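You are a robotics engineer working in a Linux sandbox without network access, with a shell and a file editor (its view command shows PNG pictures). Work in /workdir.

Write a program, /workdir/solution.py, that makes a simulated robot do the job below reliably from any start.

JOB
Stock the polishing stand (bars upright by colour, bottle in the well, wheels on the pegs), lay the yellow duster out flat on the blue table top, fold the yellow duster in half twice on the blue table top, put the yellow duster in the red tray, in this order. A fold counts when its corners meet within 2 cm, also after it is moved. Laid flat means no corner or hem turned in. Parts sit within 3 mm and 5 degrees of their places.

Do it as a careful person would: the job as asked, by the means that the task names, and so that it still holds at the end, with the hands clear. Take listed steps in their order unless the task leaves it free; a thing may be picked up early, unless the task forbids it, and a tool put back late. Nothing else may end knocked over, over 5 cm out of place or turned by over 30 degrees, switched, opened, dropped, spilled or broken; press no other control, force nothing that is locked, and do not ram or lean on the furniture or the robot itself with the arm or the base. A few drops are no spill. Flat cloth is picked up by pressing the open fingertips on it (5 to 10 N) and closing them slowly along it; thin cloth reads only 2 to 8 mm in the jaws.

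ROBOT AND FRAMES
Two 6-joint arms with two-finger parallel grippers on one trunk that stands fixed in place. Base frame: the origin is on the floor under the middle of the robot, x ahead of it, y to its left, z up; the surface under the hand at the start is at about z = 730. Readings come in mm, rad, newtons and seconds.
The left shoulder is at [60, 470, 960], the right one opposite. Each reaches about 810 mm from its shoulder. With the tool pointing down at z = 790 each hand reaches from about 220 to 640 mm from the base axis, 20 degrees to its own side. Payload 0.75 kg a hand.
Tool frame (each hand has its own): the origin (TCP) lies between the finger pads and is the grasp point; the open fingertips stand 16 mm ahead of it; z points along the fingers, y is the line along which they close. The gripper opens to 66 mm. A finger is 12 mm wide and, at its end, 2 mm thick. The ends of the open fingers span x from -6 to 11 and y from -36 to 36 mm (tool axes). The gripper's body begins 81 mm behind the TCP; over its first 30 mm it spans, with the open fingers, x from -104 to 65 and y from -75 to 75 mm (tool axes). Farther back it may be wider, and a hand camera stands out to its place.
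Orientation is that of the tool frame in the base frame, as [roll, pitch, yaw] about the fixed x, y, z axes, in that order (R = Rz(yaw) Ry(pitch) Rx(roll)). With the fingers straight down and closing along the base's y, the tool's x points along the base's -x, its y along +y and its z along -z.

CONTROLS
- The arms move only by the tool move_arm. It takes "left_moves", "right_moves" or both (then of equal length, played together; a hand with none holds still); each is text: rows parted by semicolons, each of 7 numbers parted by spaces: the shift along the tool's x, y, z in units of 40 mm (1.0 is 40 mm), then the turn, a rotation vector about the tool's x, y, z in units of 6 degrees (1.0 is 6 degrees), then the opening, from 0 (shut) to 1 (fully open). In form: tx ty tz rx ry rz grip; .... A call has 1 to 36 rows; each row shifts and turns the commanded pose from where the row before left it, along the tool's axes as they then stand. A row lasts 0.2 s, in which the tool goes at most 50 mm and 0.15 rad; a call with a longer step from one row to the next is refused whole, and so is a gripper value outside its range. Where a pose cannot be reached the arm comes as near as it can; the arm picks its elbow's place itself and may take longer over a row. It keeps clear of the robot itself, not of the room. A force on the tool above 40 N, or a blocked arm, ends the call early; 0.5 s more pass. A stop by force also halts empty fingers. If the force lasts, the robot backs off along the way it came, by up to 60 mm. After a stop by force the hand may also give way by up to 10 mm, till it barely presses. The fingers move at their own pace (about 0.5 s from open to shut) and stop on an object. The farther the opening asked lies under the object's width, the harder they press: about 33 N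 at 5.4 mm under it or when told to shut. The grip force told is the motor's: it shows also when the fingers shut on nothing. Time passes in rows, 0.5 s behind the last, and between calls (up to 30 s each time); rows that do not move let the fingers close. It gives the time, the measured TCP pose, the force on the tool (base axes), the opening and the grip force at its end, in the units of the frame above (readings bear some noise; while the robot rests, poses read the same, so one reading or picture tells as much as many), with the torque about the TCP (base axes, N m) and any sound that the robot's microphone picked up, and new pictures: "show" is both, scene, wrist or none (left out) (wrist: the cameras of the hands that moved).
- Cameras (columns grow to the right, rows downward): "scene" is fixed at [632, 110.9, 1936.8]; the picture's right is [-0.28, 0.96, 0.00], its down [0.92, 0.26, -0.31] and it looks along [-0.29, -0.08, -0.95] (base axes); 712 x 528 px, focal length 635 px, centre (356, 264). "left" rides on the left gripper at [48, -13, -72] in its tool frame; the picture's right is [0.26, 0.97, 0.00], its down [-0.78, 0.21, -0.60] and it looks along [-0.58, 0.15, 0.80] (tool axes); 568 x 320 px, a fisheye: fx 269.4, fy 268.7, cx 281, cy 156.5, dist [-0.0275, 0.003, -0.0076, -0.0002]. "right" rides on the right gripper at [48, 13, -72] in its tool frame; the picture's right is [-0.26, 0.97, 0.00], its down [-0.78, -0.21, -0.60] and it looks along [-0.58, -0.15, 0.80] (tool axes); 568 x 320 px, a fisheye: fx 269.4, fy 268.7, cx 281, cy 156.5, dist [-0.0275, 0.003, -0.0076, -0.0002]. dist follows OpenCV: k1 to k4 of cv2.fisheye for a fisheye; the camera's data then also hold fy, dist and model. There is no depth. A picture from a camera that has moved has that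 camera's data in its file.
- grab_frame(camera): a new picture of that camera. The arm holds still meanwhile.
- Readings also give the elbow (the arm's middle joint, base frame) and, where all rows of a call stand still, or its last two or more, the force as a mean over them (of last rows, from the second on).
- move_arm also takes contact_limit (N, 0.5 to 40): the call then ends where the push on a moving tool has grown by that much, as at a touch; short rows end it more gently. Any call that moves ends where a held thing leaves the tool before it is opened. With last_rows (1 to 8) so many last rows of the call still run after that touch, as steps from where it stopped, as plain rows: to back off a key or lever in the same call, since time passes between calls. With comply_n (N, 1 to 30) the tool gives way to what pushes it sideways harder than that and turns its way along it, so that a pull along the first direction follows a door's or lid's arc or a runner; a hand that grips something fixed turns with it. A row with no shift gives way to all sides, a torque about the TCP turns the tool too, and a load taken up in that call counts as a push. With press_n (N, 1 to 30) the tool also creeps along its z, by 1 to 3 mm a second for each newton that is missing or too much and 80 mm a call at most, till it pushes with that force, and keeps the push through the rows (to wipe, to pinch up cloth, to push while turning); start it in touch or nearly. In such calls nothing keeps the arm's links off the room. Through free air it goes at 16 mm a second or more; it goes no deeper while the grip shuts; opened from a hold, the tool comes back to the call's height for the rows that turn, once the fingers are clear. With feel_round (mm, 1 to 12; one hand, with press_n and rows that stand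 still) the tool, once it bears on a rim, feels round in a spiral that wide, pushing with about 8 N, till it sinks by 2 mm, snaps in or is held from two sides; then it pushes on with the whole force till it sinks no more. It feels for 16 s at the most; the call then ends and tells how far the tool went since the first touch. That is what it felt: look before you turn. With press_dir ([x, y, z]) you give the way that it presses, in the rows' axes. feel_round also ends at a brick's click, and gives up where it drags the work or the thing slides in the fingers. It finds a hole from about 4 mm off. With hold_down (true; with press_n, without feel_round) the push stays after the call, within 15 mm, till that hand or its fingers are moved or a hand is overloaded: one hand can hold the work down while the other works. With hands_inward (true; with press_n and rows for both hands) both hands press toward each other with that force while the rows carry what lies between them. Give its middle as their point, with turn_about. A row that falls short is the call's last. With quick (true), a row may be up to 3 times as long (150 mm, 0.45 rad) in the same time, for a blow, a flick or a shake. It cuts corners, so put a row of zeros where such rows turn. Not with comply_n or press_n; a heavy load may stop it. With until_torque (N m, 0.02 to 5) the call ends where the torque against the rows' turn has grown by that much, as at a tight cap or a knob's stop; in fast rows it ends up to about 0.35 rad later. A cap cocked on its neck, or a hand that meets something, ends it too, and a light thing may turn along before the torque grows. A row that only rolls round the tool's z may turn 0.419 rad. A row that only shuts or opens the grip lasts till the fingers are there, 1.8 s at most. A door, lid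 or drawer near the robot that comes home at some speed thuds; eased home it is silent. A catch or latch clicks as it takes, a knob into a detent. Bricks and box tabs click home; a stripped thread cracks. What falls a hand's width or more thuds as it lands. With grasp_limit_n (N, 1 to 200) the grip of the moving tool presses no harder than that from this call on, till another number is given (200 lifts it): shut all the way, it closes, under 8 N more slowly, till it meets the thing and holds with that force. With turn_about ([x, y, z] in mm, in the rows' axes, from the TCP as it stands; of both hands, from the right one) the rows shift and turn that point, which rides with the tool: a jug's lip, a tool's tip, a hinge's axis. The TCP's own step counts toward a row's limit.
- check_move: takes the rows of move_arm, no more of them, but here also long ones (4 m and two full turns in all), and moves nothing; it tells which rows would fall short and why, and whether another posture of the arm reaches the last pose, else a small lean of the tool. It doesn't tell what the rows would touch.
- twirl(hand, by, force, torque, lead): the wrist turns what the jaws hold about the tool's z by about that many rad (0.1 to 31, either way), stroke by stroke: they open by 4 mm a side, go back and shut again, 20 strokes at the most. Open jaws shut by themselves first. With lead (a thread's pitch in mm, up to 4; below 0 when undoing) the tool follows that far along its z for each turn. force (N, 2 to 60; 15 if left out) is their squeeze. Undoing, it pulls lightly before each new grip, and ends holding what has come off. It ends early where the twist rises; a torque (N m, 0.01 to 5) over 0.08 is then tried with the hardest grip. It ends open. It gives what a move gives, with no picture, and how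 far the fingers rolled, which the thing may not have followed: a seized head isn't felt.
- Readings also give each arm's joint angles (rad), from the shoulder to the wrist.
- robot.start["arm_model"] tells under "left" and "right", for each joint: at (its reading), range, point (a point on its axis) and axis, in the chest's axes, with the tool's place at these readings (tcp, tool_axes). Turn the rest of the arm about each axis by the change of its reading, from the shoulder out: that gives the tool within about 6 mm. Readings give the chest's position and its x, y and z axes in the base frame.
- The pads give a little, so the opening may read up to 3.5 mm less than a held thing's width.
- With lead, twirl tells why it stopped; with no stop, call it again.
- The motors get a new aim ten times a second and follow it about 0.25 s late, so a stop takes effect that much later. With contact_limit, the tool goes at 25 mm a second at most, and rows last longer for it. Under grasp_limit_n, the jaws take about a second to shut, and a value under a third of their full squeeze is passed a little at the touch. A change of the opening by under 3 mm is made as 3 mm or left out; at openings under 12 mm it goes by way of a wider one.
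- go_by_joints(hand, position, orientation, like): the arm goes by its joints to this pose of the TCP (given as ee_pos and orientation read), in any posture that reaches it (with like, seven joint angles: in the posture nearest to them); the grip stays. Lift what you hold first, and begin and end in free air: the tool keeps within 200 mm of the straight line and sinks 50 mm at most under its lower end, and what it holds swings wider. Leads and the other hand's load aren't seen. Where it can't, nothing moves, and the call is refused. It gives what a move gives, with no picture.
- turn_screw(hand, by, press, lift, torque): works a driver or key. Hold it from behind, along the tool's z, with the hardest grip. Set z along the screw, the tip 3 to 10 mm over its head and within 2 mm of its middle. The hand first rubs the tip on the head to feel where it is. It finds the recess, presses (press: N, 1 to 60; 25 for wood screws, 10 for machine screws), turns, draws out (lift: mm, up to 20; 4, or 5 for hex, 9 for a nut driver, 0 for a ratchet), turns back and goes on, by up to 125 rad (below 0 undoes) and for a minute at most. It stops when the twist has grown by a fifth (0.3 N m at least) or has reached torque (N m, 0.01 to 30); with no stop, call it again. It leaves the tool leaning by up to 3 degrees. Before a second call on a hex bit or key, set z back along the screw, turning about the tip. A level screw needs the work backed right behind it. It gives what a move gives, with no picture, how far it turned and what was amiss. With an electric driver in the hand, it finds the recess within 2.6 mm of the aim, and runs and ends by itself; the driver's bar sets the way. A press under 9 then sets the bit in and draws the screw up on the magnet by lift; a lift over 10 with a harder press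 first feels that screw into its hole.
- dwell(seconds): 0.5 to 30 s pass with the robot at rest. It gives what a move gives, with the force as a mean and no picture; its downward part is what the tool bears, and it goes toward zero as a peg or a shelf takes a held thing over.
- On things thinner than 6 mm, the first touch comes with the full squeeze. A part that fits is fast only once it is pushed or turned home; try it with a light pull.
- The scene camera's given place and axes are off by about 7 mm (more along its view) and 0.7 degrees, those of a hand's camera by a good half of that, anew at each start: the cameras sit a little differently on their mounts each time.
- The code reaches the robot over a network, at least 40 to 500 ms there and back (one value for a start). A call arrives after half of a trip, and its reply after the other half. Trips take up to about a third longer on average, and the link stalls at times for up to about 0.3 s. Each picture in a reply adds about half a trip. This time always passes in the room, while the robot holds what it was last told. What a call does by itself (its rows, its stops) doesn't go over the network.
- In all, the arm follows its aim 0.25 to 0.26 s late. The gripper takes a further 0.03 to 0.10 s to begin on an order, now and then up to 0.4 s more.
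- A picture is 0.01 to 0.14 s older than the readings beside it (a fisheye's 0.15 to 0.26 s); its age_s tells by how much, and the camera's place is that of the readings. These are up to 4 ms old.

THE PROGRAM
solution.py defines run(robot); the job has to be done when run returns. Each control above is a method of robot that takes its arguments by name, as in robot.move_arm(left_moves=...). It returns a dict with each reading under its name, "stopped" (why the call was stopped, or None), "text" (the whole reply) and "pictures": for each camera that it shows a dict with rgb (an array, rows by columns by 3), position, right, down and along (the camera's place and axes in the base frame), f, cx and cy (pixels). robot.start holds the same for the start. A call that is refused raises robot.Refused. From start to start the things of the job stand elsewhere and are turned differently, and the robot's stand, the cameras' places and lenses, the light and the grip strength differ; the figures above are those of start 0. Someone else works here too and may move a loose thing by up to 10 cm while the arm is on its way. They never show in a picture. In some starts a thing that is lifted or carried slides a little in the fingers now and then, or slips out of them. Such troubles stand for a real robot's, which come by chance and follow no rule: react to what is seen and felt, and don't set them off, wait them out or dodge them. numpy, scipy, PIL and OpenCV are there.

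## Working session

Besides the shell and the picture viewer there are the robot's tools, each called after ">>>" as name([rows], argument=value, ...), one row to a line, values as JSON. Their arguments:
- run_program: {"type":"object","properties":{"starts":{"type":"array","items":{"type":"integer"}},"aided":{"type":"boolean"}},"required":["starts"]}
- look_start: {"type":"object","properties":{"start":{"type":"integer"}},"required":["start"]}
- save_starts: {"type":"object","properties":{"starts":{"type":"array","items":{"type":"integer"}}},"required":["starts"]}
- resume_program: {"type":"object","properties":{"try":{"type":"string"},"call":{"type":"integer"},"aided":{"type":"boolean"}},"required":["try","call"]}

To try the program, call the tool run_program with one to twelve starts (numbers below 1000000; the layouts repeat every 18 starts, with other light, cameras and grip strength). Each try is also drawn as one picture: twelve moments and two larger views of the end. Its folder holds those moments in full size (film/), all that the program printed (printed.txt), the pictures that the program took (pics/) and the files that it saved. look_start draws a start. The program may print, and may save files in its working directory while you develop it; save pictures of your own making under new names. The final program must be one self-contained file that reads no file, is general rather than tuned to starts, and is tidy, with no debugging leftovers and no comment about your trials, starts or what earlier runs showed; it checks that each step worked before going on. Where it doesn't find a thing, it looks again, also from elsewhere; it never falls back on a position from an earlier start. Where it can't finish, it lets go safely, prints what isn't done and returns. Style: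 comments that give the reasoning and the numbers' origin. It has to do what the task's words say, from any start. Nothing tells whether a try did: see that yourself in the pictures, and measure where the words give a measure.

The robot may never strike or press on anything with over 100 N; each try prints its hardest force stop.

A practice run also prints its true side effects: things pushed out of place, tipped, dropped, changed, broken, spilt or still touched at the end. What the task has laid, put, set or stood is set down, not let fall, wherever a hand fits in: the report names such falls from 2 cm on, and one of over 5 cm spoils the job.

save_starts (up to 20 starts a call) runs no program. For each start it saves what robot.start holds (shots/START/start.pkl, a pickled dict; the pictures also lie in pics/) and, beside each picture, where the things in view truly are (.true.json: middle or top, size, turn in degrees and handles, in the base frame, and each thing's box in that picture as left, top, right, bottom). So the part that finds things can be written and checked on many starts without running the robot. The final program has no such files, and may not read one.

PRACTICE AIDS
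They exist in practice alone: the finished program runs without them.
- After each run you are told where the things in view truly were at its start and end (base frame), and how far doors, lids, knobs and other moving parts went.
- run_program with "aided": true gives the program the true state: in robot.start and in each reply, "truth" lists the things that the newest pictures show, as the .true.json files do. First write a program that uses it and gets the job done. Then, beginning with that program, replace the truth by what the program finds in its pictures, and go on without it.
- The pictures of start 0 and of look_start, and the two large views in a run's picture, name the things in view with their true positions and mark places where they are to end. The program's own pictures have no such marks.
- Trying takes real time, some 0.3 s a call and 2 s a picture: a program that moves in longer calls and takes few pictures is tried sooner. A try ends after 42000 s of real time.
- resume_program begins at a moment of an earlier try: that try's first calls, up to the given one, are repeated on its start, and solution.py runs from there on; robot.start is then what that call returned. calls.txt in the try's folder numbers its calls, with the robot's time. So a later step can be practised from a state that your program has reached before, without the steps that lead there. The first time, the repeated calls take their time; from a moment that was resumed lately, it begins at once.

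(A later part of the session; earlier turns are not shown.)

```bash
cd /workdir && cat src/80_fold.py
```

```text
# ---------------------------------------------------------------- folding, and the tray
#
# A pinch on the table gets only the top layer. So the doubled duster is laid with its left end on the tray's rim,
# where a finger can get under it, and the second fold leaves a bulge that serves the same purpose.

HALF = SIDE / 2
SPINE_SPAN = 46.0                       # a pinch this wide bends the duster sharply where the first fold is to be
STRIP_HALF = HALF / 2 - 4               # from the doubled duster's open edge to its middle line; the fold's bend takes the rest
OVERHANG = 24.5                         # with less the end slides off the rim, with more it sags into the tray
RAMP_LOSS = 2.0                         # what the ramp up to the rim takes of the length, less the hems' roundness
CREST = 28.0                            # the second fold's bulge is highest so far inside its outline
# Height and slant in degrees of the finger that is to get under that bulge: just clear of the table, then scraping on it.
SCOOPS = [(3.0, 42), (1.0, 42), (-1.0, 32)]
GAPE = 40.0


def double_lay(run):
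    """How far before their end, and how high, the fingertips go as they lay the doubled duster. The hems touch down
    on a shallow ramp, so that the table sweeps curled corners open; the longer the `run`, the surer."""
    return [(run, HALF + 14), (run, HALF - 7), (0.45 * run, 90), (28, 45), (3, 23), (0, 20)]


def gliding(arm, stations, speed):
    """A path from where a hand stands through stations. Each has a point for the fingertips and, in degrees,
    the heading, the lean, and how far the fingers trail behind as the hand goes to its left."""
    heading, pitch, back = Rotation.from_matrix(arm.pose.R @ DOWN).as_euler("ZXY", degrees=True)
    rows = paced([(*tips(arm), heading, -back, -pitch), *((*point, *angles) for point, *angles in stations)], speed)
    return [tips_at(row[:3], *row[3:] * (DEG, DEG, -DEG)) for row in rows[1:]]


def levelled(pose, point):
    """A hand that leans as at this pose, but with its jaws level and its fingertips at a point."""
    heading, _, back = Rotation.from_matrix(pose.R @ DOWN).as_euler("ZXY")
    return tips_at(point, heading, -back)


def gaping(shut, width, way=UP):
    """The pose at which only the finger on the side `way` has moved to open the jaws to a width."""
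    return shut.moved(width / 2 * shut.R[:, 1] * np.sign(shut.R[:, 1] @ way))


def top_hem(cloth, out, trim, whole):
    """The hem of a folded duster's top layer on the side `out`. It may end `trim` short of the outline's corners."""
    right, left = (max(cloth.rectangle(), key=lambda corner: corner @ (out + way * left_of(out))) for way in (1, -1))
    return Hem(right + trim * unit(left - right), left - trim * unit(left - right), -1, whole)


class Folder(Spreader):
    open_edge = X                       # the side on which the hems of the first fold lie
    misfolds = 0

    def rim_before(self, point):
        """The nearest point of the outer edge of the tray's rim along the lane."""
        return self.tray((self.tray.inv()(at(point, 0))[0], -TRAY_HALF, 0))[:2]

    def spine_place(self):
        """Where the first fold has to lie, with the hems beyond it."""
        x = max(PLATFORM_X + 140, self.tray.p[0] - TRAY_HALF + 5)
        return np.array([x, self.rim_before((x + 60, 0))[1] + OVERHANG + RAMP_LOSS - HALF])

    def fold_first(self, cloth):
        """Lift the duster by its middle line, so that the halves hang down evenly and no corner is bent in the jaws.
        Then draw it onto the table with the hems trailing."""
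        ahead, corners = cloth.frame()[1], cloth.quad()
        right, left = (corners[np.argsort(way * corners @ left_of(ahead))[:2]].mean(0) for way in (1, -1))
        # The bends of both folds take more of the half that comes to lie underneath, and the right hand falls a little short.
        right, left = right + 6 * ahead, left + 3 * ahead
        across = unit(left - right)
        centre, width = cloth.chord((left + right) / 2, across, 24)
        pair = self.best_pair(*(self.pinch_options(arm, centre + (way * (width / 2 - 13) + 2) * across, across, (0,), SPINE_SPAN)
                                for arm, way in zip(self.arms, (1, -1))))
        if not pair:
            self.slide(cloth, -angle_of(ahead), self.bed - (5, 8))
            raise Lost
        # The slack that the duster lay with is drawn out, so that the fold runs straight between the hands.
        apart = self.pinch_both(*pair[1:], SPINE_SPAN, together=True) + np.clip(0.7 * (SIDE - width), 0, 6)
        goals = {arm: arm.pose.raised(TABLE_Z + 32 - tips(arm)[2]) for arm in self.arms}
        for _ in range(2):              # the aims have crept under the table top, so the first call falls short
            self.bear({arm: line(arm.pose, goal, 10) for arm, goal in goals.items()})
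        end, here = self.spine_place(), (tips(self.left) + tips(self.right)) / 2
        run = min(230.0, self.farthest - 70 - end[0])
        while run > 155 and self.right_reach(end + (run, -apart / 2)) > 740:       # farther out the hand has to lean too much
            run -= 5
        note("run", run)
        points = [at(here, 70), at(here, HALF + 26), *(at(end + step * X, height + TRAY_RIM / 2) for step, height in double_lay(run))]
        self.carry_both(points[:4], apart, 15, slope=TRAY_RIM / apart)
        self.carry_both(points[4:], apart, 22, slope=TRAY_RIM / apart)
        # The rear fingers stay while the jaws open, and then stroke down what stood in them.
        widths = (13.0, 32.0, 50.0)
        self.play({arm: [arm.pose.moved((-width / 2, 0, 0)) for width in widths] for arm in self.arms}, dict.fromkeys(self.arms, widths))
        self.play({arm: through([arm.pose, *(levelled(arm.pose, at(tips(arm)[:2] - 28 * X, floor + height)) for height in (12, 70))], 10)
                   for arm, floor in zip(self.arms, (TRAY_RIM, 0))})

    def strip_ends(self, cloth):
        """The point at which the strip's middle line crosses the rim, and its right end. Both are taken from the
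        open edge, on which the corners lie."""
        middle, ahead, _ = cloth.frame()
        left = left_of(ahead)
        on_rim = middle + (self.rim_before(middle) - middle) @ left * left
        crossing = cloth_in(cloth.view, TRAY_RIM + 2).edge(on_rim - 14 * left, ahead, 8) + 14 * left - STRIP_HALF * ahead
        return crossing, cloth.edge(cloth.edge(middle - (HALF - 26) * left, ahead, 15) - STRIP_HALF * ahead, -left, 40)

    def overhang(self, cloth):
        return SIDE - RAMP_LOSS - norm(np.subtract(*self.strip_ends(cloth)))

    def drift(self, end, way):
        """How far the strip's end, last seen at `end`, has since been drawn along `way`; nil if a hand hides it."""
        cloth = cloth_in(self.look(), 2 * LAYER)
        offsets = cloth.outline[cloth.free] - end if cloth else np.zeros((0, 2))
        shifts = offsets[(np.abs(cross(offsets, way)) < 40) & (np.abs(offsets @ way) < 20)] @ way
        note("drift", len(shifts), float(np.median(shifts)) if len(shifts) else 0, np.round(np.array(true(self, "yellow duster")[0]["own_corners"])[self.order] - (0, 0, 730)).astype(int).tolist() if true(self, "yellow duster") else "")
        return (np.median(shifts) if len(shifts) > 25 else 0.0) * way

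    def fold_second(self, cloth):
        """Take both layers flat between the fingers where they overhang the rim, and lay that end on the other."""
        arm, (crossing, right) = self.left, self.strip_ends(cloth)
        ahead = cloth.frame()[1]
        left, heading, low = left_of(ahead), angle_of(ahead), TRAY_FLOOR + 5.5

        def hand(inside, height, width):
            return gaping(tips_at(at(crossing + inside * left, height), heading, 0, -45 * DEG), max(width, 6))

        note("overhang", self.overhang(cloth), "skew", (crossing - right) @ ahead)
        self.fly(arm, hand(45, 80, GAPE), opening=GAPE)
        self.go(arm, hand(45, 9, GAPE), hand(34, low, GAPE), hand(15, low, GAPE), speed=12)
        # The lower finger is over the rim before the jaws are shut.
        widths = np.r_[GAPE, GAPE - 4, closing(GAPE, 7)]
        self.play({arm: [hand(11, TRAY_RIM + min(5, 9 * k - 9), width) for k, width in enumerate(widths)]}, {arm: widths})
        self.check_hold(arm)
        if arm.width < 2.1:             # two layers read more
            note("ONE LAYER", arm.width)
            raise Lost
        # The end may sag, so the length of the duster tells better than the picture how deep the grip is.
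        held, right = tips(arm)[:2], right + self.drift(right, left)
        depth, skew = SIDE - RAMP_LOSS - (held - right) @ left, (crossing - right) @ ahead
        hinge = right + (held - crossing) @ ahead * ahead + HALF * left
        # The arc is 2 mm slack, lest it drag the lower half, and ends 1 mm far, since the end creeps back as it is let go.
        radius, goal = HALF - depth - 2, at(hinge - (HALF - depth + 1) * left, 20)
        # The fingers turn with the end as far as the arm's reach allows, lest they crease it.
        last = max(pitch for pitch in range(-30, 41, 2) if pitch == -30 or arm.room(tips_at(goal - (0, 25, 0), heading, 0, pitch * DEG)) > 0.02)
        note("grip", arm.width, "depth", depth, "last", last)
        stations = [(at(hinge + radius * np.cos(angle * DEG) * left + skew * max(0.0, 1 - angle / 70) * ahead,
                        radius * np.sin(angle * DEG) + LAYER * (1 + angle / 90)), heading / DEG, 0, np.interp(angle, (40, 90, 130), (45, 0, -last)))
                    for angle in (25, 45, 70, 90, 115, 140, 160)]
        stations.append((goal, heading / DEG, 0, -last))
        self.bear({arm: gliding(arm, stations[:4], 14)})
        drift = np.r_[self.drift(right, left), 0]
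        self.bear({arm: gliding(arm, [(point + drift, *angles) for point, *angles in stations[4:]], 14)})
        note("laid", arm.width, tips(arm) - goal)
        # The finger under the end is drawn out, and the other one strokes the end down.
        out, height = np.r_[-left, 0], tips(arm)[2]
        opened = [gaping(arm.pose, width, -out) for width in (13, 20)]
        self.play({arm: opened}, {arm: (13, 20)})
        self.go(arm, opened[-1].moved(24 * out + (TABLE_Z + 15 - height) * UP), opened[-1].moved(28 * out + 50 * UP), speed=10)

    def scoop(self, fold, ahead, height, pitch):
        """Shut the slanting jaws on a fold. The lower fingertip slides in under it at this height, and the upper one
        comes straight down on its crest; any other way it would pull the top layer along."""
        arm, out, widths = self.left, np.r_[left_of(ahead), 0], np.r_[GAPE + 4, closing(GAPE + 4, 4)]
        path = [gaping(tips_at(at(fold, height) + (gap * np.cos(pitch) - CREST) * out, angle_of(ahead), -8 * DEG, -pitch), gap)
                for gap in widths.clip(13)]
        note("scoop", height, min(map(arm.room, path)), self.obstacles().clearance(path[0](hand_points(44))), self.obstacles().clearance(path[-1](hand_points(6))))
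        self.fly(arm, path[0].raised(60), opening=widths[0])
        self.go(arm, path[0].raised(4), speed=15)
        self.settle({arm: path[0]})
        self.play({arm: path[1:]}, {arm: widths[1:]})

    def into_tray(self, cloth):
        """Take the packet by its second fold, which bulges so that a slanting finger slides under it, and draw it
        over the rim into the tray. Hung up, its layers would shift on each other."""
        arm, (middle, ahead, _) = self.left, cloth.frame()
        for height, pitch in SCOOPS:
            self.scoop(cloth.edge(middle, left_of(ahead), 15), ahead, height, pitch * DEG)
            if holding(arm):
                break
            self.let_go(arm)
        self.check_hold(arm)
        way, heading = self.tray.R[:2, 1], self.tray.yaw / DEG
        end = self.tray.p[:2] + (HALF / 2 - 8) * way
        stations = [(at(tips(arm)[:2] + 12 * way, 40), angle_of(ahead) / DEG, -8, pitch)]
        stations += [(at(end - step * way, height), heading, -8, trail)
                     for step, height, trail in ((170, 70, 30), (70, 70, 28), (15, 36, 28), (0, 15, 25))]
        self.bear({arm: gliding(arm, stations, 14)})
        self.let_go(arm)

    def unfold(self):
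        """Undo the folds in turn, each by the top layer's hem. Returns the letter of the last move, if any.

        Hung from any other place, a duster that has been folded falls into the same folds again.
        """
        done, self.open_edge = "", X
        while len(done) < 8 and not done.endswith(("L", "F", "T")):
            cloth = self.duster()
            size = cloth.frame()[2]
            if size.min() > HALF + 45 or cloth.area < 0.75 * size.prod() or "W" in done and size.max() < SIDE - 45:
                break
            try:
                done += (self.open_packet if size.max() < HALF + 70 else self.open_strip)(cloth, done)
            except Failed:
                done += "!"
            note("UNFOLDING", done)
            self.release()
        return done[-1:]

    def open_packet(self, cloth, done):
        """Make the next move to undo the second fold, and return its letter."""
        if cloth.middle[1] > self.lane[1]:      # in the tray there is no room to turn it
            self.trail(cloth, sorted(cloth.corners(), key=lambda corner: corner.point @ (-1, 1)), 12)
            return "T"
        if not done:
            goal = np.array([self.bed[0] - HALF / 2 + 45, max(self.lane[0] + 25 + HALF / 2, 0)])
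            self.slide(cloth, -np.pi / 2 - angle_of(cloth.frame()[1]), goal)
            self.open_edge = -Y
            return "R"
        hem = top_hem(cloth, -X, 12, False)
        grip = self.hem_grip(cloth, hem, True, 12 + 6 * done.count("!"))
        if not grip:
            raise Lost
        self.lay_back(hem, grip)
        return "W"

    def open_strip(self, cloth, done):
        """The same for the first fold. Turned round for it, the duster is next folded with its corners in other places."""
        _, ahead, size = cloth.frame()
        across = ahead if size[0] < size[1] else left_of(ahead)
        out = across * np.sign(across @ self.open_edge)
        hem = top_hem(cloth, out, 22, True)
        turn = self.facing(cloth, hem) if done else (20 * DEG, np.array([self.bed[0], np.mean(self.lane)]))     # off the rim first
        for away in (False, True) if "W" in done or not turn else (False,):
            grip = self.hem_grip(cloth, hem, True, 14 + 6 * done.count("!"), away)
            if grip and away:
                self.lay_forward(hem, grip, True)
                return "F"
            if grip:
                self.lay_back(hem, grip)
                return "L"
        if not turn:
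            raise Lost
        self.open_edge = rot_z(0.65 * turn[0])[:2, :2] @ out        # its ends lag behind
        self.slide(cloth, *turn)
        return "R"

    def is_flat(self, cloth):
        return cloth.flat(BLUNT + 4)

    def is_strip(self, cloth):
        return cloth.folded(SIDE) and abs(self.overhang(cloth) - OVERHANG) < 21

    def is_packet(self, cloth):
        return cloth.folded(HALF)

    def is_stowed(self, cloth):
        return self.is_packet(cloth) and np.abs((cloth.outline - self.tray.p[:2]) @ self.tray.R[:2, :2]).max() < TRAY_HALF

    def close_gap(self, cloth, end, height):
        """How far apart the layers' corners lie at the open edge's right (`end` -1) or left (1) end, by a close look."""
        ahead = cloth.frame()[1]
        out = unit(ahead + end * left_of(ahead))
        corner = max(cloth.rectangle(), key=lambda corner: corner @ out)
        gap = self.close_look(corner, out, height, 20).corner_gap(corner, out)
        note("GAP SEEN", gap)
        return gap

    def corners_meet(self, cloth, most):
        """Whether they do within so many mm. Every try creases the duster more, so each one is judged less strictly."""
        ends = [(1, TRAY_RIM + 2)] * int(cloth.folded(SIDE)) + [(-1, cloth.height - LAYER)]
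        try:
            return all(self.close_gap(cloth, *end) < most + self.misfolds / 2 for end in ends)
        except Failed:                  # then the neat outline has to do
            return True
        finally:
            self.release()

    def fold_and_stow(self, cloth):
        """Take the flat duster through both folds and into the tray. False if it has to be spread anew."""
        # Each step, the height at which the outline then lies, the tests for the states before and after it, and
        # the gap that may then show between corners. Their heights differ too, which takes the rest of the 2 cm.
        for step, height, unchanged, worked, gap in ((self.fold_first, 2 * LAYER, self.is_flat, self.is_strip, 17),
                                                     (self.fold_second, 3 * LAYER, self.is_strip, self.is_packet, 19),
                                                     (self.into_tray, 3 * LAYER + TRAY_FLOOR, self.is_packet, self.is_stowed, 18)):
            for _ in range(4):
                with suppress(Failed):  # the picture tells what has come of it
                    step(cloth)
                self.release()
                cloth = self.duster(height)
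                report(self, step.__name__, cloth, worked(cloth))  # dbg
                if worked(cloth) or not unchanged(cloth):
                    break
            if not (worked(cloth) and self.corners_meet(cloth, gap)):
                self.misfolds += 1
                return False
        return True
```

```bash
cd /workdir && cat src/90_job.py && cat dev/t143.py && cat dev/main_f.py
```

```text
# ---------------------------------------------------------------- the job

class Worker(Folder):

    def survey(self):
        self.calibrate()
        if not any(self.find_tray(self.look()) for _ in range(3)):
            raise Failed("the tray was not found")

    def see_to_duster(self):
        """Spread, fold and stow the duster, anew if a fold comes out untidy."""
        begun = ""
        while not self.fold_and_stow(self.spread(begun)):
            print("The duster came out untidy, and is spread anew.")
            begun = self.unfold()
            note("UNFOLDED", begun)

    def give_up(self):
        """Set down whatever the hands hold, and take them out of the way."""
        for arm in self.arms:
            if arm.opening == 0 and arm.width >= 16:        # a part; it ends 60 mm at most under the fingertips
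                self.go(arm, arm.pose.raised(min(0.0, TABLE_Z + FLIGHT - tips(arm)[2])), speed=10)
                for _ in range(2):
                    self.press(arm, 4, FLIGHT / 2)
                self.hold_still({arm: FULL_OPEN}, 3)
                self.go(arm, hovering(arm.pose, FLIGHT), speed=10)
        self.release()

    def attempt(self, work, words):
        """Do a part of the job. If that fails, let go and say so."""
        try:
            work()
        except Failed as reason:
            print("Not done: %s (%s)." % (words, reason))
            with suppress(Failed):
                self.give_up()
            return False
        return True


def run(robot):
    worker = Worker(robot)
    if worker.attempt(worker.survey, "the whole job"):
        stocked = worker.attempt(worker.stock, "stocking the stand")
        worker.attempt(worker.see_to_duster, "folding the duster and putting it in the tray")
        if stocked:                     # the duster has been swung about beside the stand, so that is checked once more
            worker.attempt(worker.stock, "stocking the stand")
from off import *
import re,glob,ast,sys
from t137 import edges
def cases(g='170'):
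  for d in sorted(sum((glob.glob("/workdir/runs/%s_*"%x) for x in g.split(",")),[])):
    for l in open(d+'/out.txt'):
        if 'PACKET' in l:
            ns,c,out,(h,)=([ast.literal_eval(x) for x in re.findall(r'\[[^\]]*\]',l)[1:5]]+[[5]])[:4]
            v=load(d+'/v%03d.pkl'%ns[0]); a=np.array([t for t in v.truth if t['name']=='yellow duster'][0]['own_corners']); a=a[norm(a[:,:2]-c)<120]
            yield d[-3:]+' %d'%ns[0],v,np.array(c),np.array(out),h,a
if __name__=='__main__':
  R=[]
  for name,v,c,out,h,a in cases(sys.argv[1]):
    rgb,E,D,axes=edges(v,c,out,h); g=norm(a[:,None]-a).max(); g2=norm((a[:,None]-a)[...,:2]).max(); s=cloth_in(v,h); m=s.corner_gap(c,out)
    im=rgb.clip(0,255).astype(np.uint8).copy(); dots(im,((s.found-c)@axes[:2]*2+60)[:,::-1],1,r=2)
    R.append((h,g,im,'%s h%d g%d/%d m%d'%(name[:3],h,g,g2,m)))
  R.sort(key=lambda r:r[:2]); show([r[2] for r in R],8,1.1,[r[3] for r in R])
LIMIT = 55 * 60
_next = Spreader.next_move
class Timeout(Exception): pass
def _limited(self, *a):
    if time.time() - _STATE['w0'] > LIMIT: raise Timeout
    return _next(self, *a)
Spreader.next_move = _limited
_unfold = Folder.unfold
def _unfold2(self):
    if time.time() - _STATE['w0'] > LIMIT: raise Timeout
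    return _unfold(self)
Folder.unfold = _unfold2
_run, _attempt = run, Worker.attempt
def _noted(self, work, words):
    ok = _attempt(self, work, words); note('DONE' if ok else 'UNDONE', words); checkpoint(self)
    return ok
Worker.attempt = _noted
def run(robot):
    try:
        _run(Spy(robot))
    except Exception:
        note(traceback.format_exc())
```

```bash
cd /workdir && cat src/70_duster.py
```

```text
# ---------------------------------------------------------------- spreading the duster
#
# The duster keeps a crease wherever it is bent back sharply. So a corner that may be turned in is never
# pinched, and the piece in the jaws, which can't turn over, always goes in front when the duster is laid.

X, Y = np.eye(2)
# A hem is pinched with one finger on the bare table, so that no strip is left over that could turn under.
HEM_DEPTH, HEM_END = SPAN / 2 - 3.5, 15.0
HANG = SIDE - 14                        # of the duster below two such pinches
TRAIL = SIDE * 2 ** 0.5 - 28            # and below one such pinch
LAYER = 2.5                             # the duster's thickness
LONG_GRIP = 185.0                       # hands farther apart than this lean little, and hold most of a hem
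OPEN_SHARE = 0.72                       # a duster that covers more of its area can't be lying double
TOE = 15 * DEG                          # bows the hanging duster so that its lower corners point away from the robot


class Spreader(Pincher):
    true_hem = X                        # the direction from the hem that the last lay left free, into the duster
    moves_left = 120                    # it takes about ten to spread it once, but luck varies widely

    @property
    def lane(self):
        """From where to where along y the table is free between stand and tray."""
        return self.stand(box_points(*STAND_BOX))[:, 1].max(), self.tray(TRAY)[:, 1].min()

    @property
    def bed(self):
        """The middle of the duster's place: in that lane, as near as platform and table allow."""
        near = max(PLATFORM_X + 84, self.table.p[0] - TABLE_HALF[0] + 20)
        # The right arm runs out of reach when the table stands far to the left, so keep to the stand's side.
        return np.array([near + SIDE / 2, min(self.lane[0] + SIDE / 2 + 34, np.mean(self.lane))])

    @property
    def farthest(self):
        """How far ahead the fingertips may go, for the rails on the wall."""
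        return self.table.p[0] + TABLE_HALF[0] - 46

    def duster(self, height=2.0):
        """The duster's outline in a new picture from above."""
        for _ in range(3):
            view = self.look()
            cloth = cloth_in(view, height)
            if cloth:
                self.find_tray(view)
                return cloth
        raise Lost

    def gazing(self, arm, eye, target, rightward):
        """The pose whose camera is at `eye`, has the picture's right toward `rightward`, and sees `target`
        half way between the fingertips and the picture's top."""
        sight = unit(target - eye)
        right = unit(rightward - rightward @ sight * sight)
        return Pose(eye, np.c_[right, np.cross(sight, right), sight] @ rot((-21 * DEG, 0, 0))) * self.mount(arm).inv()

    def close_look(self, corner, out, height, slant):
        """The duster's outline in a hand's picture of a corner, seen by `slant` degrees from outside."""
        target, sight = at(corner - 15 * out, height), np.r_[np.sin(slant * DEG) * out, np.cos(slant * DEG)]
        columns, options = self.obstacles(), []
        for arm, distance, roll in itertools.product(self.arms, (150, 190, 230), np.arange(0, 360, 15) * DEG):
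            pose = self.gazing(arm, target + distance * sight, target, rot_z(roll)[:, 0])
            points = pose(hand_points(FULL_OPEN))
            if (arm.room(pose) > 0.05 and columns.clearance(points) > 15 and points[:, 2].min() > target[2] + 35
                    and abs(wrap(heading_of(pose) - bearing(arm, pose.p))) < 150 * DEG):
                options.append((distance / 100 + np.arccos(-pose.R[2, 2]) + 0.3 * (arm is self.right), arm, pose))
        if not options:
            raise Lost
        _, arm, pose = min(options, key=lambda option: option[0])
        self.park(self.other(arm))
        self.fly(arm, pose, opening=FULL_OPEN)
        cloth = cloth_in(self.look(arm), height)
        if not cloth:
            raise Lost
        note("PACKET" if slant > 0 else "CORNER VIEW", [cloth.view.number], np.round(corner, 1).tolist(), np.round(out, 3).tolist(), [float(height)])
        return cloth

    def corners_whole(self, cloth):
        """A corner that has been ironed open stands up a little, and from above looks as if it were turned in.
        Seen aslant from over the duster, it shows its point."""
        corners = cloth.quad()[cloth.shortfalls() >= BLUNT]
        whole = all(self.close_look(corner, out, LAYER, -40).pointed(corner, out) for corner, out in zip(corners, unit(corners - cloth.middle)))
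        self.release()
        return whole

    def right_reach(self, points):
        return norm(points - self.right.shoulder[:2])

    def within_reach(self, middle, apart, toe=0.0):
        """Whether both hands, side by side, can hold the duster so far apart about this point."""
        columns, body = self.obstacles(), hand_points(8)
        return all(any(arm.room(pose) > 0.08 and columns.clearance(pose(body)) > 10 and pose(HAND_BODY)[:, 2].min() > TABLE_Z + 15
                       for pose in reaching(arm, middle + side * apart / 2 * np.r_[Y, 0], -side * np.pi / 2,
                                            least_lean(apart), self.rolls[arm.name] - side * toe))
                   for arm, side in zip(self.arms, (1, -1)))

    def hem_grip(self, cloth, hem, exact, deeper=0.0, away=False):
        """Both hands' poses as far apart on a hem as they can get, or None. With the hands side by side the
        hem faces the robot, or else `away` from it. An `exact` grip has both corners with the ridges along the hem."""
        stations = [HEM_END, hem.length - HEM_END]
        if not exact:
            stations += [station for trim in (20, 45, 70) for station in (HEM_END + trim, hem.length - HEM_END - trim)
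                         if hem.length - trim > LONG_GRIP + 2 * HEM_END]
        options, grips = {}, []
        for arm, station in itertools.product(self.arms, stations):
            at_corner = station < 30 or hem.whole and station > hem.length - 30
            spot = cloth.nearest(hem.start + station * hem.way) + (HEM_DEPTH + deeper) * hem.inward
            turns = (-10, 0, 10) if exact else (-10, 0, 10, 80, 90, 100) if at_corner else (-20, -10, 0, 10, 20, 70, 90, 110)
            options[arm, station] = self.pinch_options(arm, spot, hem.way, turns, SPAN)
        for left, right in itertools.permutations(stations, 2):
            if (abs(left - right) > min(LONG_GRIP, hem.length - 2 * HEM_END - 1)
                    and (cross(hem.inward, hem.way) * (left - right) < 0) == away):
                pair = self.best_pair(options[self.left, left], options[self.right, right])
                if pair:
                    grips.append((pair[0] - abs(left - right) / 20, *pair[1:]))
        return min(grips, key=lambda grip: grip[0])[1:] if grips else None

    def take_hem(self, hem, grip):
        """Pinch a hem. Returns how far apart to hold the hands, the y for their middle that keeps the duster
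        in its lane, and how long it hangs."""
        note("HEM", hem.start, hem.end, hem.chance, hem.doubt)
        apart = self.pinch_both(*grip) - 5
        spare = max(0.0, SIDE - 2 * HEM_END - apart)        # of the held hem, beyond the second hand
        corner_right = norm(tips(self.right)[:2] - hem.start) < hem.length / 2
        self.true_hem = X if spare > 0.8 * SIDE or hem.whole else Y if corner_right else -Y
        return apart, self.bed[1] - spare * (0.45 if corner_right and not hem.whole else 0.0), np.hypot(HANG, 0.7 * spare)

    def fling(self, points, apart, toe=0.0):
        """Lift what both hands hold to the first of the points, take it through the others and let go."""
        here, start = (tips(self.left) + tips(self.right))[:2] / 2, points[0]
        via = at((2 * here + start[:2]) / 3, 0.5 * (start[2] - TABLE_Z))
        self.carry_both([via, start - 45 * UP, start], apart, toe=toe, fling=points[1:])
        self.let_go(*self.arms)

    def lay_back(self, hem, grip):
        """Take the duster by a hem that faces the robot, and lay it on its place from the far edge to the near one."""
        apart, y, length = self.take_hem(hem, grip)
        end, toe = np.array([self.bed[0] - SIDE / 2 + 30, y]), TOE * (apart > LONG_GRIP)
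        run = min(265.0, self.farthest - 70 - end[0])
        while run > 200 and not self.within_reach(at(end + run * X, length + 40), apart, toe):
            run -= 5
        note("run", run, apart)
        self.fling(flinging(end, X, run - 230, run, length), apart, toe)

    def lay_forward(self, hem, grip, away):
        """Take the duster by a hem and lay it so that the opposite hem lies before the robot.

        If the held hem faces the robot, this turns the duster over, and that hem is laid back on top of it.
        """
        apart, y, length = self.take_hem(hem, grip)
        end = np.array([self.bed[0] + SIDE / 2, y])
        start = max(0.0, end[0] - self.farthest + 30)
        while start < 80 and not (self.within_reach(at(end - start * X, length + 40), apart)
                                  and self.right_reach(end - (start, apart / 2)) < 770):    # nearly straight, it can't fling
            start += 5
        points = flinging(end, -X, start, 205, length)
        limit = end[0] - (0 if away else 95)
        while len(points) > 5 and not (points[-1][0] <= limit and self.within_reach(points[-1], apart)
                                       and self.within_reach(at(points[-1], 14), apart) | (not away)):
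            points.pop()
        x, height = points[-1][0], points[-1][2] - TABLE_Z
        rest = [(x, 14)] if away else [(x, 0.7 * height), (x - 20, 0.4 * height), (x - 55, 26), (x - 80, 13)]
        note("run", start, apart, x, height)
        if height > 14:
            points += list(paced([points[-1], *(at((x, y), height) for x, height in rest)], 24))[1:]
        if apart > LONG_GRIP:
            self.true_hem = X
        self.fling(points, apart)

    def facing(self, cloth, hem):
        """The turn, and the place for the duster's middle, that bring a hem before both hands; or None.
        A turn by over 75 degrees crumples the duster, so a long hem is brought round in stages."""
        needed = -angle_of(hem.inward)
        stages = np.ceil(abs(needed) / (75 * DEG) + 1e-9)
        outline, ends = ((points - cloth.middle) @ rot_z(needed / stages)[:2, :2].T for points in (cloth.outline, np.array([hem.start, hem.end])))
        near = self.bed[0] - SIDE / 2 + 8 if hem.length > LONG_GRIP else PLATFORM_X + 135     # close hands lean apart
        goal = np.array([min(near - (ends if stages == 1 else outline)[:, 0].min(), self.farthest + 10 - outline[:, 0].max()),
                         self.lane[0] + 28 / stages - outline[:, 1].min()])
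        helps = self.right_reach(goal + ends).min() < 665 if stages == 1 else hem.length > LONG_GRIP
        fits = goal[1] + outline[:, 1].max() < self.lane[1] + 10 * stages
        return (needed / stages, goal) if helps and fits and (abs(needed) > 10 * DEG or norm(goal - cloth.middle) > 12) else None

    def slide(self, cloth, angle, goal):
        """Press both open fingertips on the duster's middle, and turn and shift it on the table."""
        arm, parts = self.left, eased(max(abs(angle) / 0.09, norm(goal - cloth.middle) / 8))
        heading = bearing(arm, (goal + cloth.middle) / 2) - angle / 2
        for lean in np.array([0, 9, -9, 18, -18, 27, 36]) * DEG:
            path = [tips_at(at(cloth.middle + part ** 2 * (goal - cloth.middle), 0), heading + part * angle, lean)
                    for part in [0, *parts]]
            if min(arm.room(pose) for pose in [hovering(path[0], 75), *path]) > 0.02:
                break
        note("SLIDE", angle / DEG, cloth.middle, goal, lean / DEG)
        self.touch(arm, path[0], FULL_OPEN, 4)
        self.stroke(arm, [pose.raised(arm.pose.p[2] - path[0].p[2]) for pose in path[1:]], FULL_OPEN, 4)
        self.go(arm, hovering(arm.pose, FLIGHT), speed=15)

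    def bring_round(self, cloth, hem):
        angle, goal = self.facing(cloth, hem)
        self.slide(cloth, angle, goal)
        self.true_hem = rot_z(angle)[:2, :2] @ hem.inward

    def likely_tips(self, cloth, repeats):
        """The outline's corners, the most promising to hang the duster from first, after so many trails in a row."""
        def merit(corner):
            # Only a diagonal is that long, and the duster would hang in the same pleats from either of its ends.
            return corner.chance - (repeats > 0 and norm(cloth.outline - corner.point).max() > 1.25 * SIDE)

        corners, skip = sorted(cloth.corners(), key=merit, reverse=True), repeats % 4 // 2
        return corners[skip:] + corners[:skip]

    def trail(self, cloth, corners, deeper):
        """Hang the duster from the first of these corners that is in reach, which untangles it, and lay it out from there."""
        # It folds most easily along its threads, and those run with the hems.
        places = [(-corner.inward, [(corner.point + (HEM_END + deeper) * leg + (HEM_DEPTH + deeper) * unit(other - other @ leg * leg), leg)
                                    if corner.angle > 70 * DEG else (corner.inside(28 + deeper), leg)
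                                    for leg, other in itertools.permutations(corner.legs)])
                  for corner in corners]
        for arm, (out, spots) in itertools.product(self.arms, places + [(X, [(cloth.middle, X), (cloth.middle, Y)])]):
            options = [option for spot, way in spots for option in self.pinch_options(arm, spot, way, (-10, 0, 10), SPAN + deeper)]
            if options:
                break
        # The tip is to go in front, and the wrist has to be able to turn it there.
        turn = self.trail_course() - angle_of(out)
        pose = min(options, key=lambda option: option[0] + abs(wrap(heading_of(option[1]) + turn + 45 * DEG)), default=(0, None))[1]
        self.pinch(arm, pose, SPAN + deeper)
        if arm is self.left:
            self.lay_trail(-45 * DEG + np.clip(wrap(heading_of(pose) + turn + 45 * DEG), -0.8, 0.8))
        else:                           # only fetch it
            self.carry(arm, [tips(arm) + 380 * UP, at(self.bed - (60, 60), 380)])

    def trail_course(self):
        return max(42 * DEG, np.arccos(min(1.0, (self.farthest - 75 - PLATFORM_X - 130) / TRAIL)))

    def lay_trail(self, heading):
        """Lay what the left hand holds from the near right to the far left. What hangs lowest is always one of
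        the duster's own corners, and that comes to lie before both hands."""
        arm, way = self.left, rot_z(self.trail_course())[:2, 0]
        end = np.array([PLATFORM_X + 130, self.bed[1] - 145]) + TRAIL * way
        start, *points = flinging(end, -way, TRAIL - 240, TRAIL - 10, TRAIL + 15)
        self.carry(arm, [at(tips(arm), max(200, tips(arm)[2] - TABLE_Z)), start - 40 * UP, start], heading, fling=points)
        self.let_go(arm)
        self.true_hem = X

    def pinning(self, point, level, way, width, step):
        """The pose with one fingertip at a point and the other `width` away along `way`, lower by `step`.
        Without that step the hand has the axes `level`."""
        R = rot(np.arctan(step / max(width, 25)) * np.cross(UP, np.r_[way, 0])) @ level
        return Pose(point - R @ PINCH + R[:, 1] * np.sign(R[:2, 1] @ way) * width / 2, R)

    def unroll(self, spot, way, lead, thickness, turns=(0, -15, 15)):
        """Set the shut jaws down `lead` mm before a spot and slide them there. Then one fingertip pins the duster,
        and the other, a layer higher, strokes on along `way`."""
        options = [(*option, arm) for arm in self.arms
                   for option in self.pinch_options(arm, spot + 33 * way, left_of(way), turns, FULL_OPEN)]
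        for _, level, arm in sorted(options, key=lambda option: option[0]):
            along = unit(level.R[:2, 1]) * np.sign(level.R[:2, 1] @ way)
            pin = spot + 25 * (way - along)
            first, last = (self.pinning(at(point, thickness), level.R, along, 0, -LAYER) for point in (pin - lead * along, pin))
            if min(arm.room(first), arm.room(hovering(first, 75))) > 0.02:
                self.park(self.other(arm))
                self.fly(arm, hovering(first, 75), opening=0)
                self.go(arm, first.raised(4), last.raised(4), speed=10)
                self.press(arm, 4, 4 + thickness)
                pin, widths = tips(arm), np.linspace(13, FULL_OPEN, 11)
                self.stroke(arm, [self.pinning(pin, level.R, along, width, -LAYER) for width in widths], widths, 4)
                note("unroll", arm.name, pin - (0, 0, 730), tips(arm) - pin)
                self.go(arm, hovering(arm.pose, FLIGHT), speed=15)
                return
        note("unroll out of reach")

    def iron(self, cloth, corners):
        """Open corners that are turned onto the duster."""
        middle = cloth.quad().mean(0)
        for corner in corners:
            out, short = unit(corner - middle), norm(cloth.nearest(corner) - corner)
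            note("IRON", corner, short)
            # The corner's tip lies twice as far in as its fold.
            self.unroll(corner - (2 * short + 15) * out, out, 0, LAYER, range(-45, 46, 15))

    def stretch(self, cloth):
        """Draw out the ripples that would make a fold run askew: press near each slack corner and pull outward."""
        for corner in cloth.slack_corners():
            out = unit(corner - cloth.middle)
            options = [(*option, arm) for arm in self.arms
                       for option in self.pinch_options(arm, corner - 24 * out, out, range(-90, 90, 30), 0)]
            if options:
                _, end, arm = min(options, key=lambda option: option[0])
                self.park(self.other(arm))
                self.touch(arm, end.moved(np.r_[-18 * out, 0]), 0, 3)
                self.play({arm: [arm.pose.moved(arm.slack + np.r_[step * out, 0]) for step in (4, 9, 14, 18)]}, pressing=True)
                self.go(arm, arm.pose.raised(30), speed=6)      # slowly, since the soft arm springs back as it lifts
                self.let_go(arm)

    def put_down(self, arm):
        """Lay what one hand holds on the duster's place, clear of stand and tray, and let go."""
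        end = self.bed - (SIDE / 2 - 30, 95)
        with suppress(Failed):
            if holding(arm) and tips(arm)[2] > TABLE_Z + 60:
                if arm is self.left:
                    return self.lay_trail(None)
                self.carry(arm, [at(end + step * X, height) for step, height in ((190, 300), (120, 220), (20, 60), (0, 12))],
                           heading_of(arm.pose))
        self.let_go(arm)

    def release(self):
        """Put down whatever the hands hold, and take them out of the picture. The left has more reach and goes last."""
        if holding(self.left) and self.right.width < 16:
            self.let_go(self.right)
            self.park(self.right)
        for arm in sorted(self.arms, key=holding):
            if arm.width < 16 or tips(arm)[2] < TABLE_Z + 55:
                self.put_down(arm)
            self.park(arm)

    def likely_hems(self, cloth, last, sheet):
        """The hems worth pinching after the lay `last`, the most promising first."""
        opened = cloth.area > OPEN_SHARE * SIDE ** 2
        # Where that lay should have left a true hem, it may look less like one.
        trust = {"O": (0.6, 0.6), "F": (0.6, 0.6), "W": (0.2, 0.5)}.get(last, (0.0, 0.0))     # for a part of it, and for all
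        # If the duster has come out short, the hem that was held is the one that lies turned in.
        suspect = opened and last in ("W", "L") and not (sheet and cloth.frame()[2][0] > SIDE - 8)

        def merit(hem):
            place = -1 if suspect and hem.inward[0] > 0.7 else hem.inward @ (self.true_hem * (not suspect, 1))
            return 2 * place + 4 * hem.chance + 3 * hem.whole + min(hem.length, SIDE - 10) / 12 - max(hem.doubt, 2.5)

        # On an open duster any long hem is a better bet than to begin anew.
        hems = [hem for hem in (cloth.sides() if sheet else cloth.hems()) if opened and hem.length > LONG_GRIP
                or hem.chance + trust[int(hem.length > SIDE - 50)] * (hem.inward @ self.true_hem > 0.5) > 0.58]
        return sorted(hems, key=merit, reverse=True)

    def next_move(self, cloth, done, gain):
        """A letter for the move that the duster needs next, and that move. `done` has the letters so far:
        Trail, Walk along a part of a hem, Lay by a whole hem, Forward, Over, Iron, Rotate, Stretch, and ! where one failed.
        `gain` is the share of the duster's area that the last one has brought out."""
        failures, share = done[-6:].count("!"), cloth.area / SIDE ** 2
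        lays = "".join(letter for letter in done.split("T")[-1] if letter in "WLFO")
        opened, turned, deeper = share > OPEN_SHARE, lays.endswith(("O", "F")), 3.0 * (failures % 3)
        anew = "T", lambda: self.trail(cloth, self.likely_tips(cloth, done[len(done.rstrip("T!")):].count("T")), 2 * deeper)
        # A duster that lies double passes for a smaller one, and a lay by its corners only clamps the layers.
        doubled = lays.endswith("LL") and not opened
        if not (done or opened) or doubled or len(lays) + failures >= (14 if opened or turned else 7 if share > 0.6 else 4):
            return anew
        if turned and "R" not in done[-2:] and cloth.outline[:, 0].min() < self.table.p[0] - TABLE_HALF[0] + 4:
            return "R", lambda: self.slide(cloth, 0.0, cloth.middle + 55 * X)      # what looks like a hem is the table's edge
        sheet = share > 0.85 and cloth.square()
        if (sheet or turned) and not done.endswith(("I", "IS")):
            corners = [corner for corner, short in zip(cloth.quad(), cloth.shortfalls())
                       if BLUNT <= short < 45 and (sheet or corner[0] < cloth.middle[0])]
            if corners:
                return "I", lambda: self.iron(cloth, corners)
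        # A corner that ironing hasn't opened is turned under. If a fling doesn't free it, it has to come on top.
        since = done.replace("O", "T").split("T")[-1]
        over = since.count("LI") + since.count("WI") > 1 if sheet else opened and done.endswith(("W", "L")) and abs(gain) < 0.03
        hems = self.likely_hems(cloth, lays[-1:], sheet)
        for hem in hems:
            for exact, away in itertools.product((True, False) if hem.whole else (False,), (False, True)):
                if away and not (hem.whole or opened and hem.length > LONG_GRIP + 2 * HEM_END):
                    continue
                grip = self.hem_grip(cloth, hem, exact, deeper, away)
                if grip and (away or over):
                    return "F" if away else "O", lambda: self.lay_forward(hem, grip, away)
                if grip:
                    return "L" if hem.whole else "W", lambda: self.lay_back(hem, grip)
                if hem.whole and not exact and hem.inward[0] > 0.8 and not done.endswith("R") and self.facing(cloth, hem):
                    return "R", lambda: self.bring_round(cloth, hem)
        for hem in hems:
            under_way = hem.inward @ self.true_hem > 0.9 > hem.inward[0] and "RRR" not in done[-4:]
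            if (under_way or "R" not in done[-2:]) and self.facing(cloth, hem):
                return "R", lambda: self.bring_round(cloth, hem)
        return anew

    def spread(self, done=""):
        """Lay the duster out flat, going on from the moves `done`. Returns its outline.

        Trailed, it shows a corner with a stretch of its hems. Held there and at a point of one hem, it hangs
        with that corner's other hem free, and so that shows whole when it is laid. By that it is laid out.
        """
        area = 0.0
        while self.moves_left > 0:
            self.moves_left -= 1
            try:
                cloth = self.duster()
                cloth_truth(self, "SPREAD?")
                note("RECT", cloth.frame()[2], cloth.shortfalls(), cloth.area ** .5, [(round(float(k.doubt), 1), round(float(k.chance), 1)) for k in cloth.corners() if k.doubt < 4.5], [(round(h.length), h.whole) for h in cloth.hems()])
                self.done = done  # dbg
                checkpoint(self)
                flat = cloth.flat(BLUNT + 4 * done.endswith(("I", "S")))
                if flat and (done.endswith("S") or not len(cloth.slack_corners())):
                    note("FLAT")
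                    flat = self.corners_whole(cloth)
                    if flat:
                        return cloth
                    note("NOT FLAT AFTER ALL")
                letter, move = ("S", lambda: self.stretch(cloth)) if flat else self.next_move(cloth, done, (cloth.area - area) / SIDE ** 2)
                done, area = done + letter, cloth.area
                note("DOING", done)
                move()
            except Failed:
                done += "!"
            self.release()
        raise Failed("it would not come to lie flat, or not fold neatly")
```

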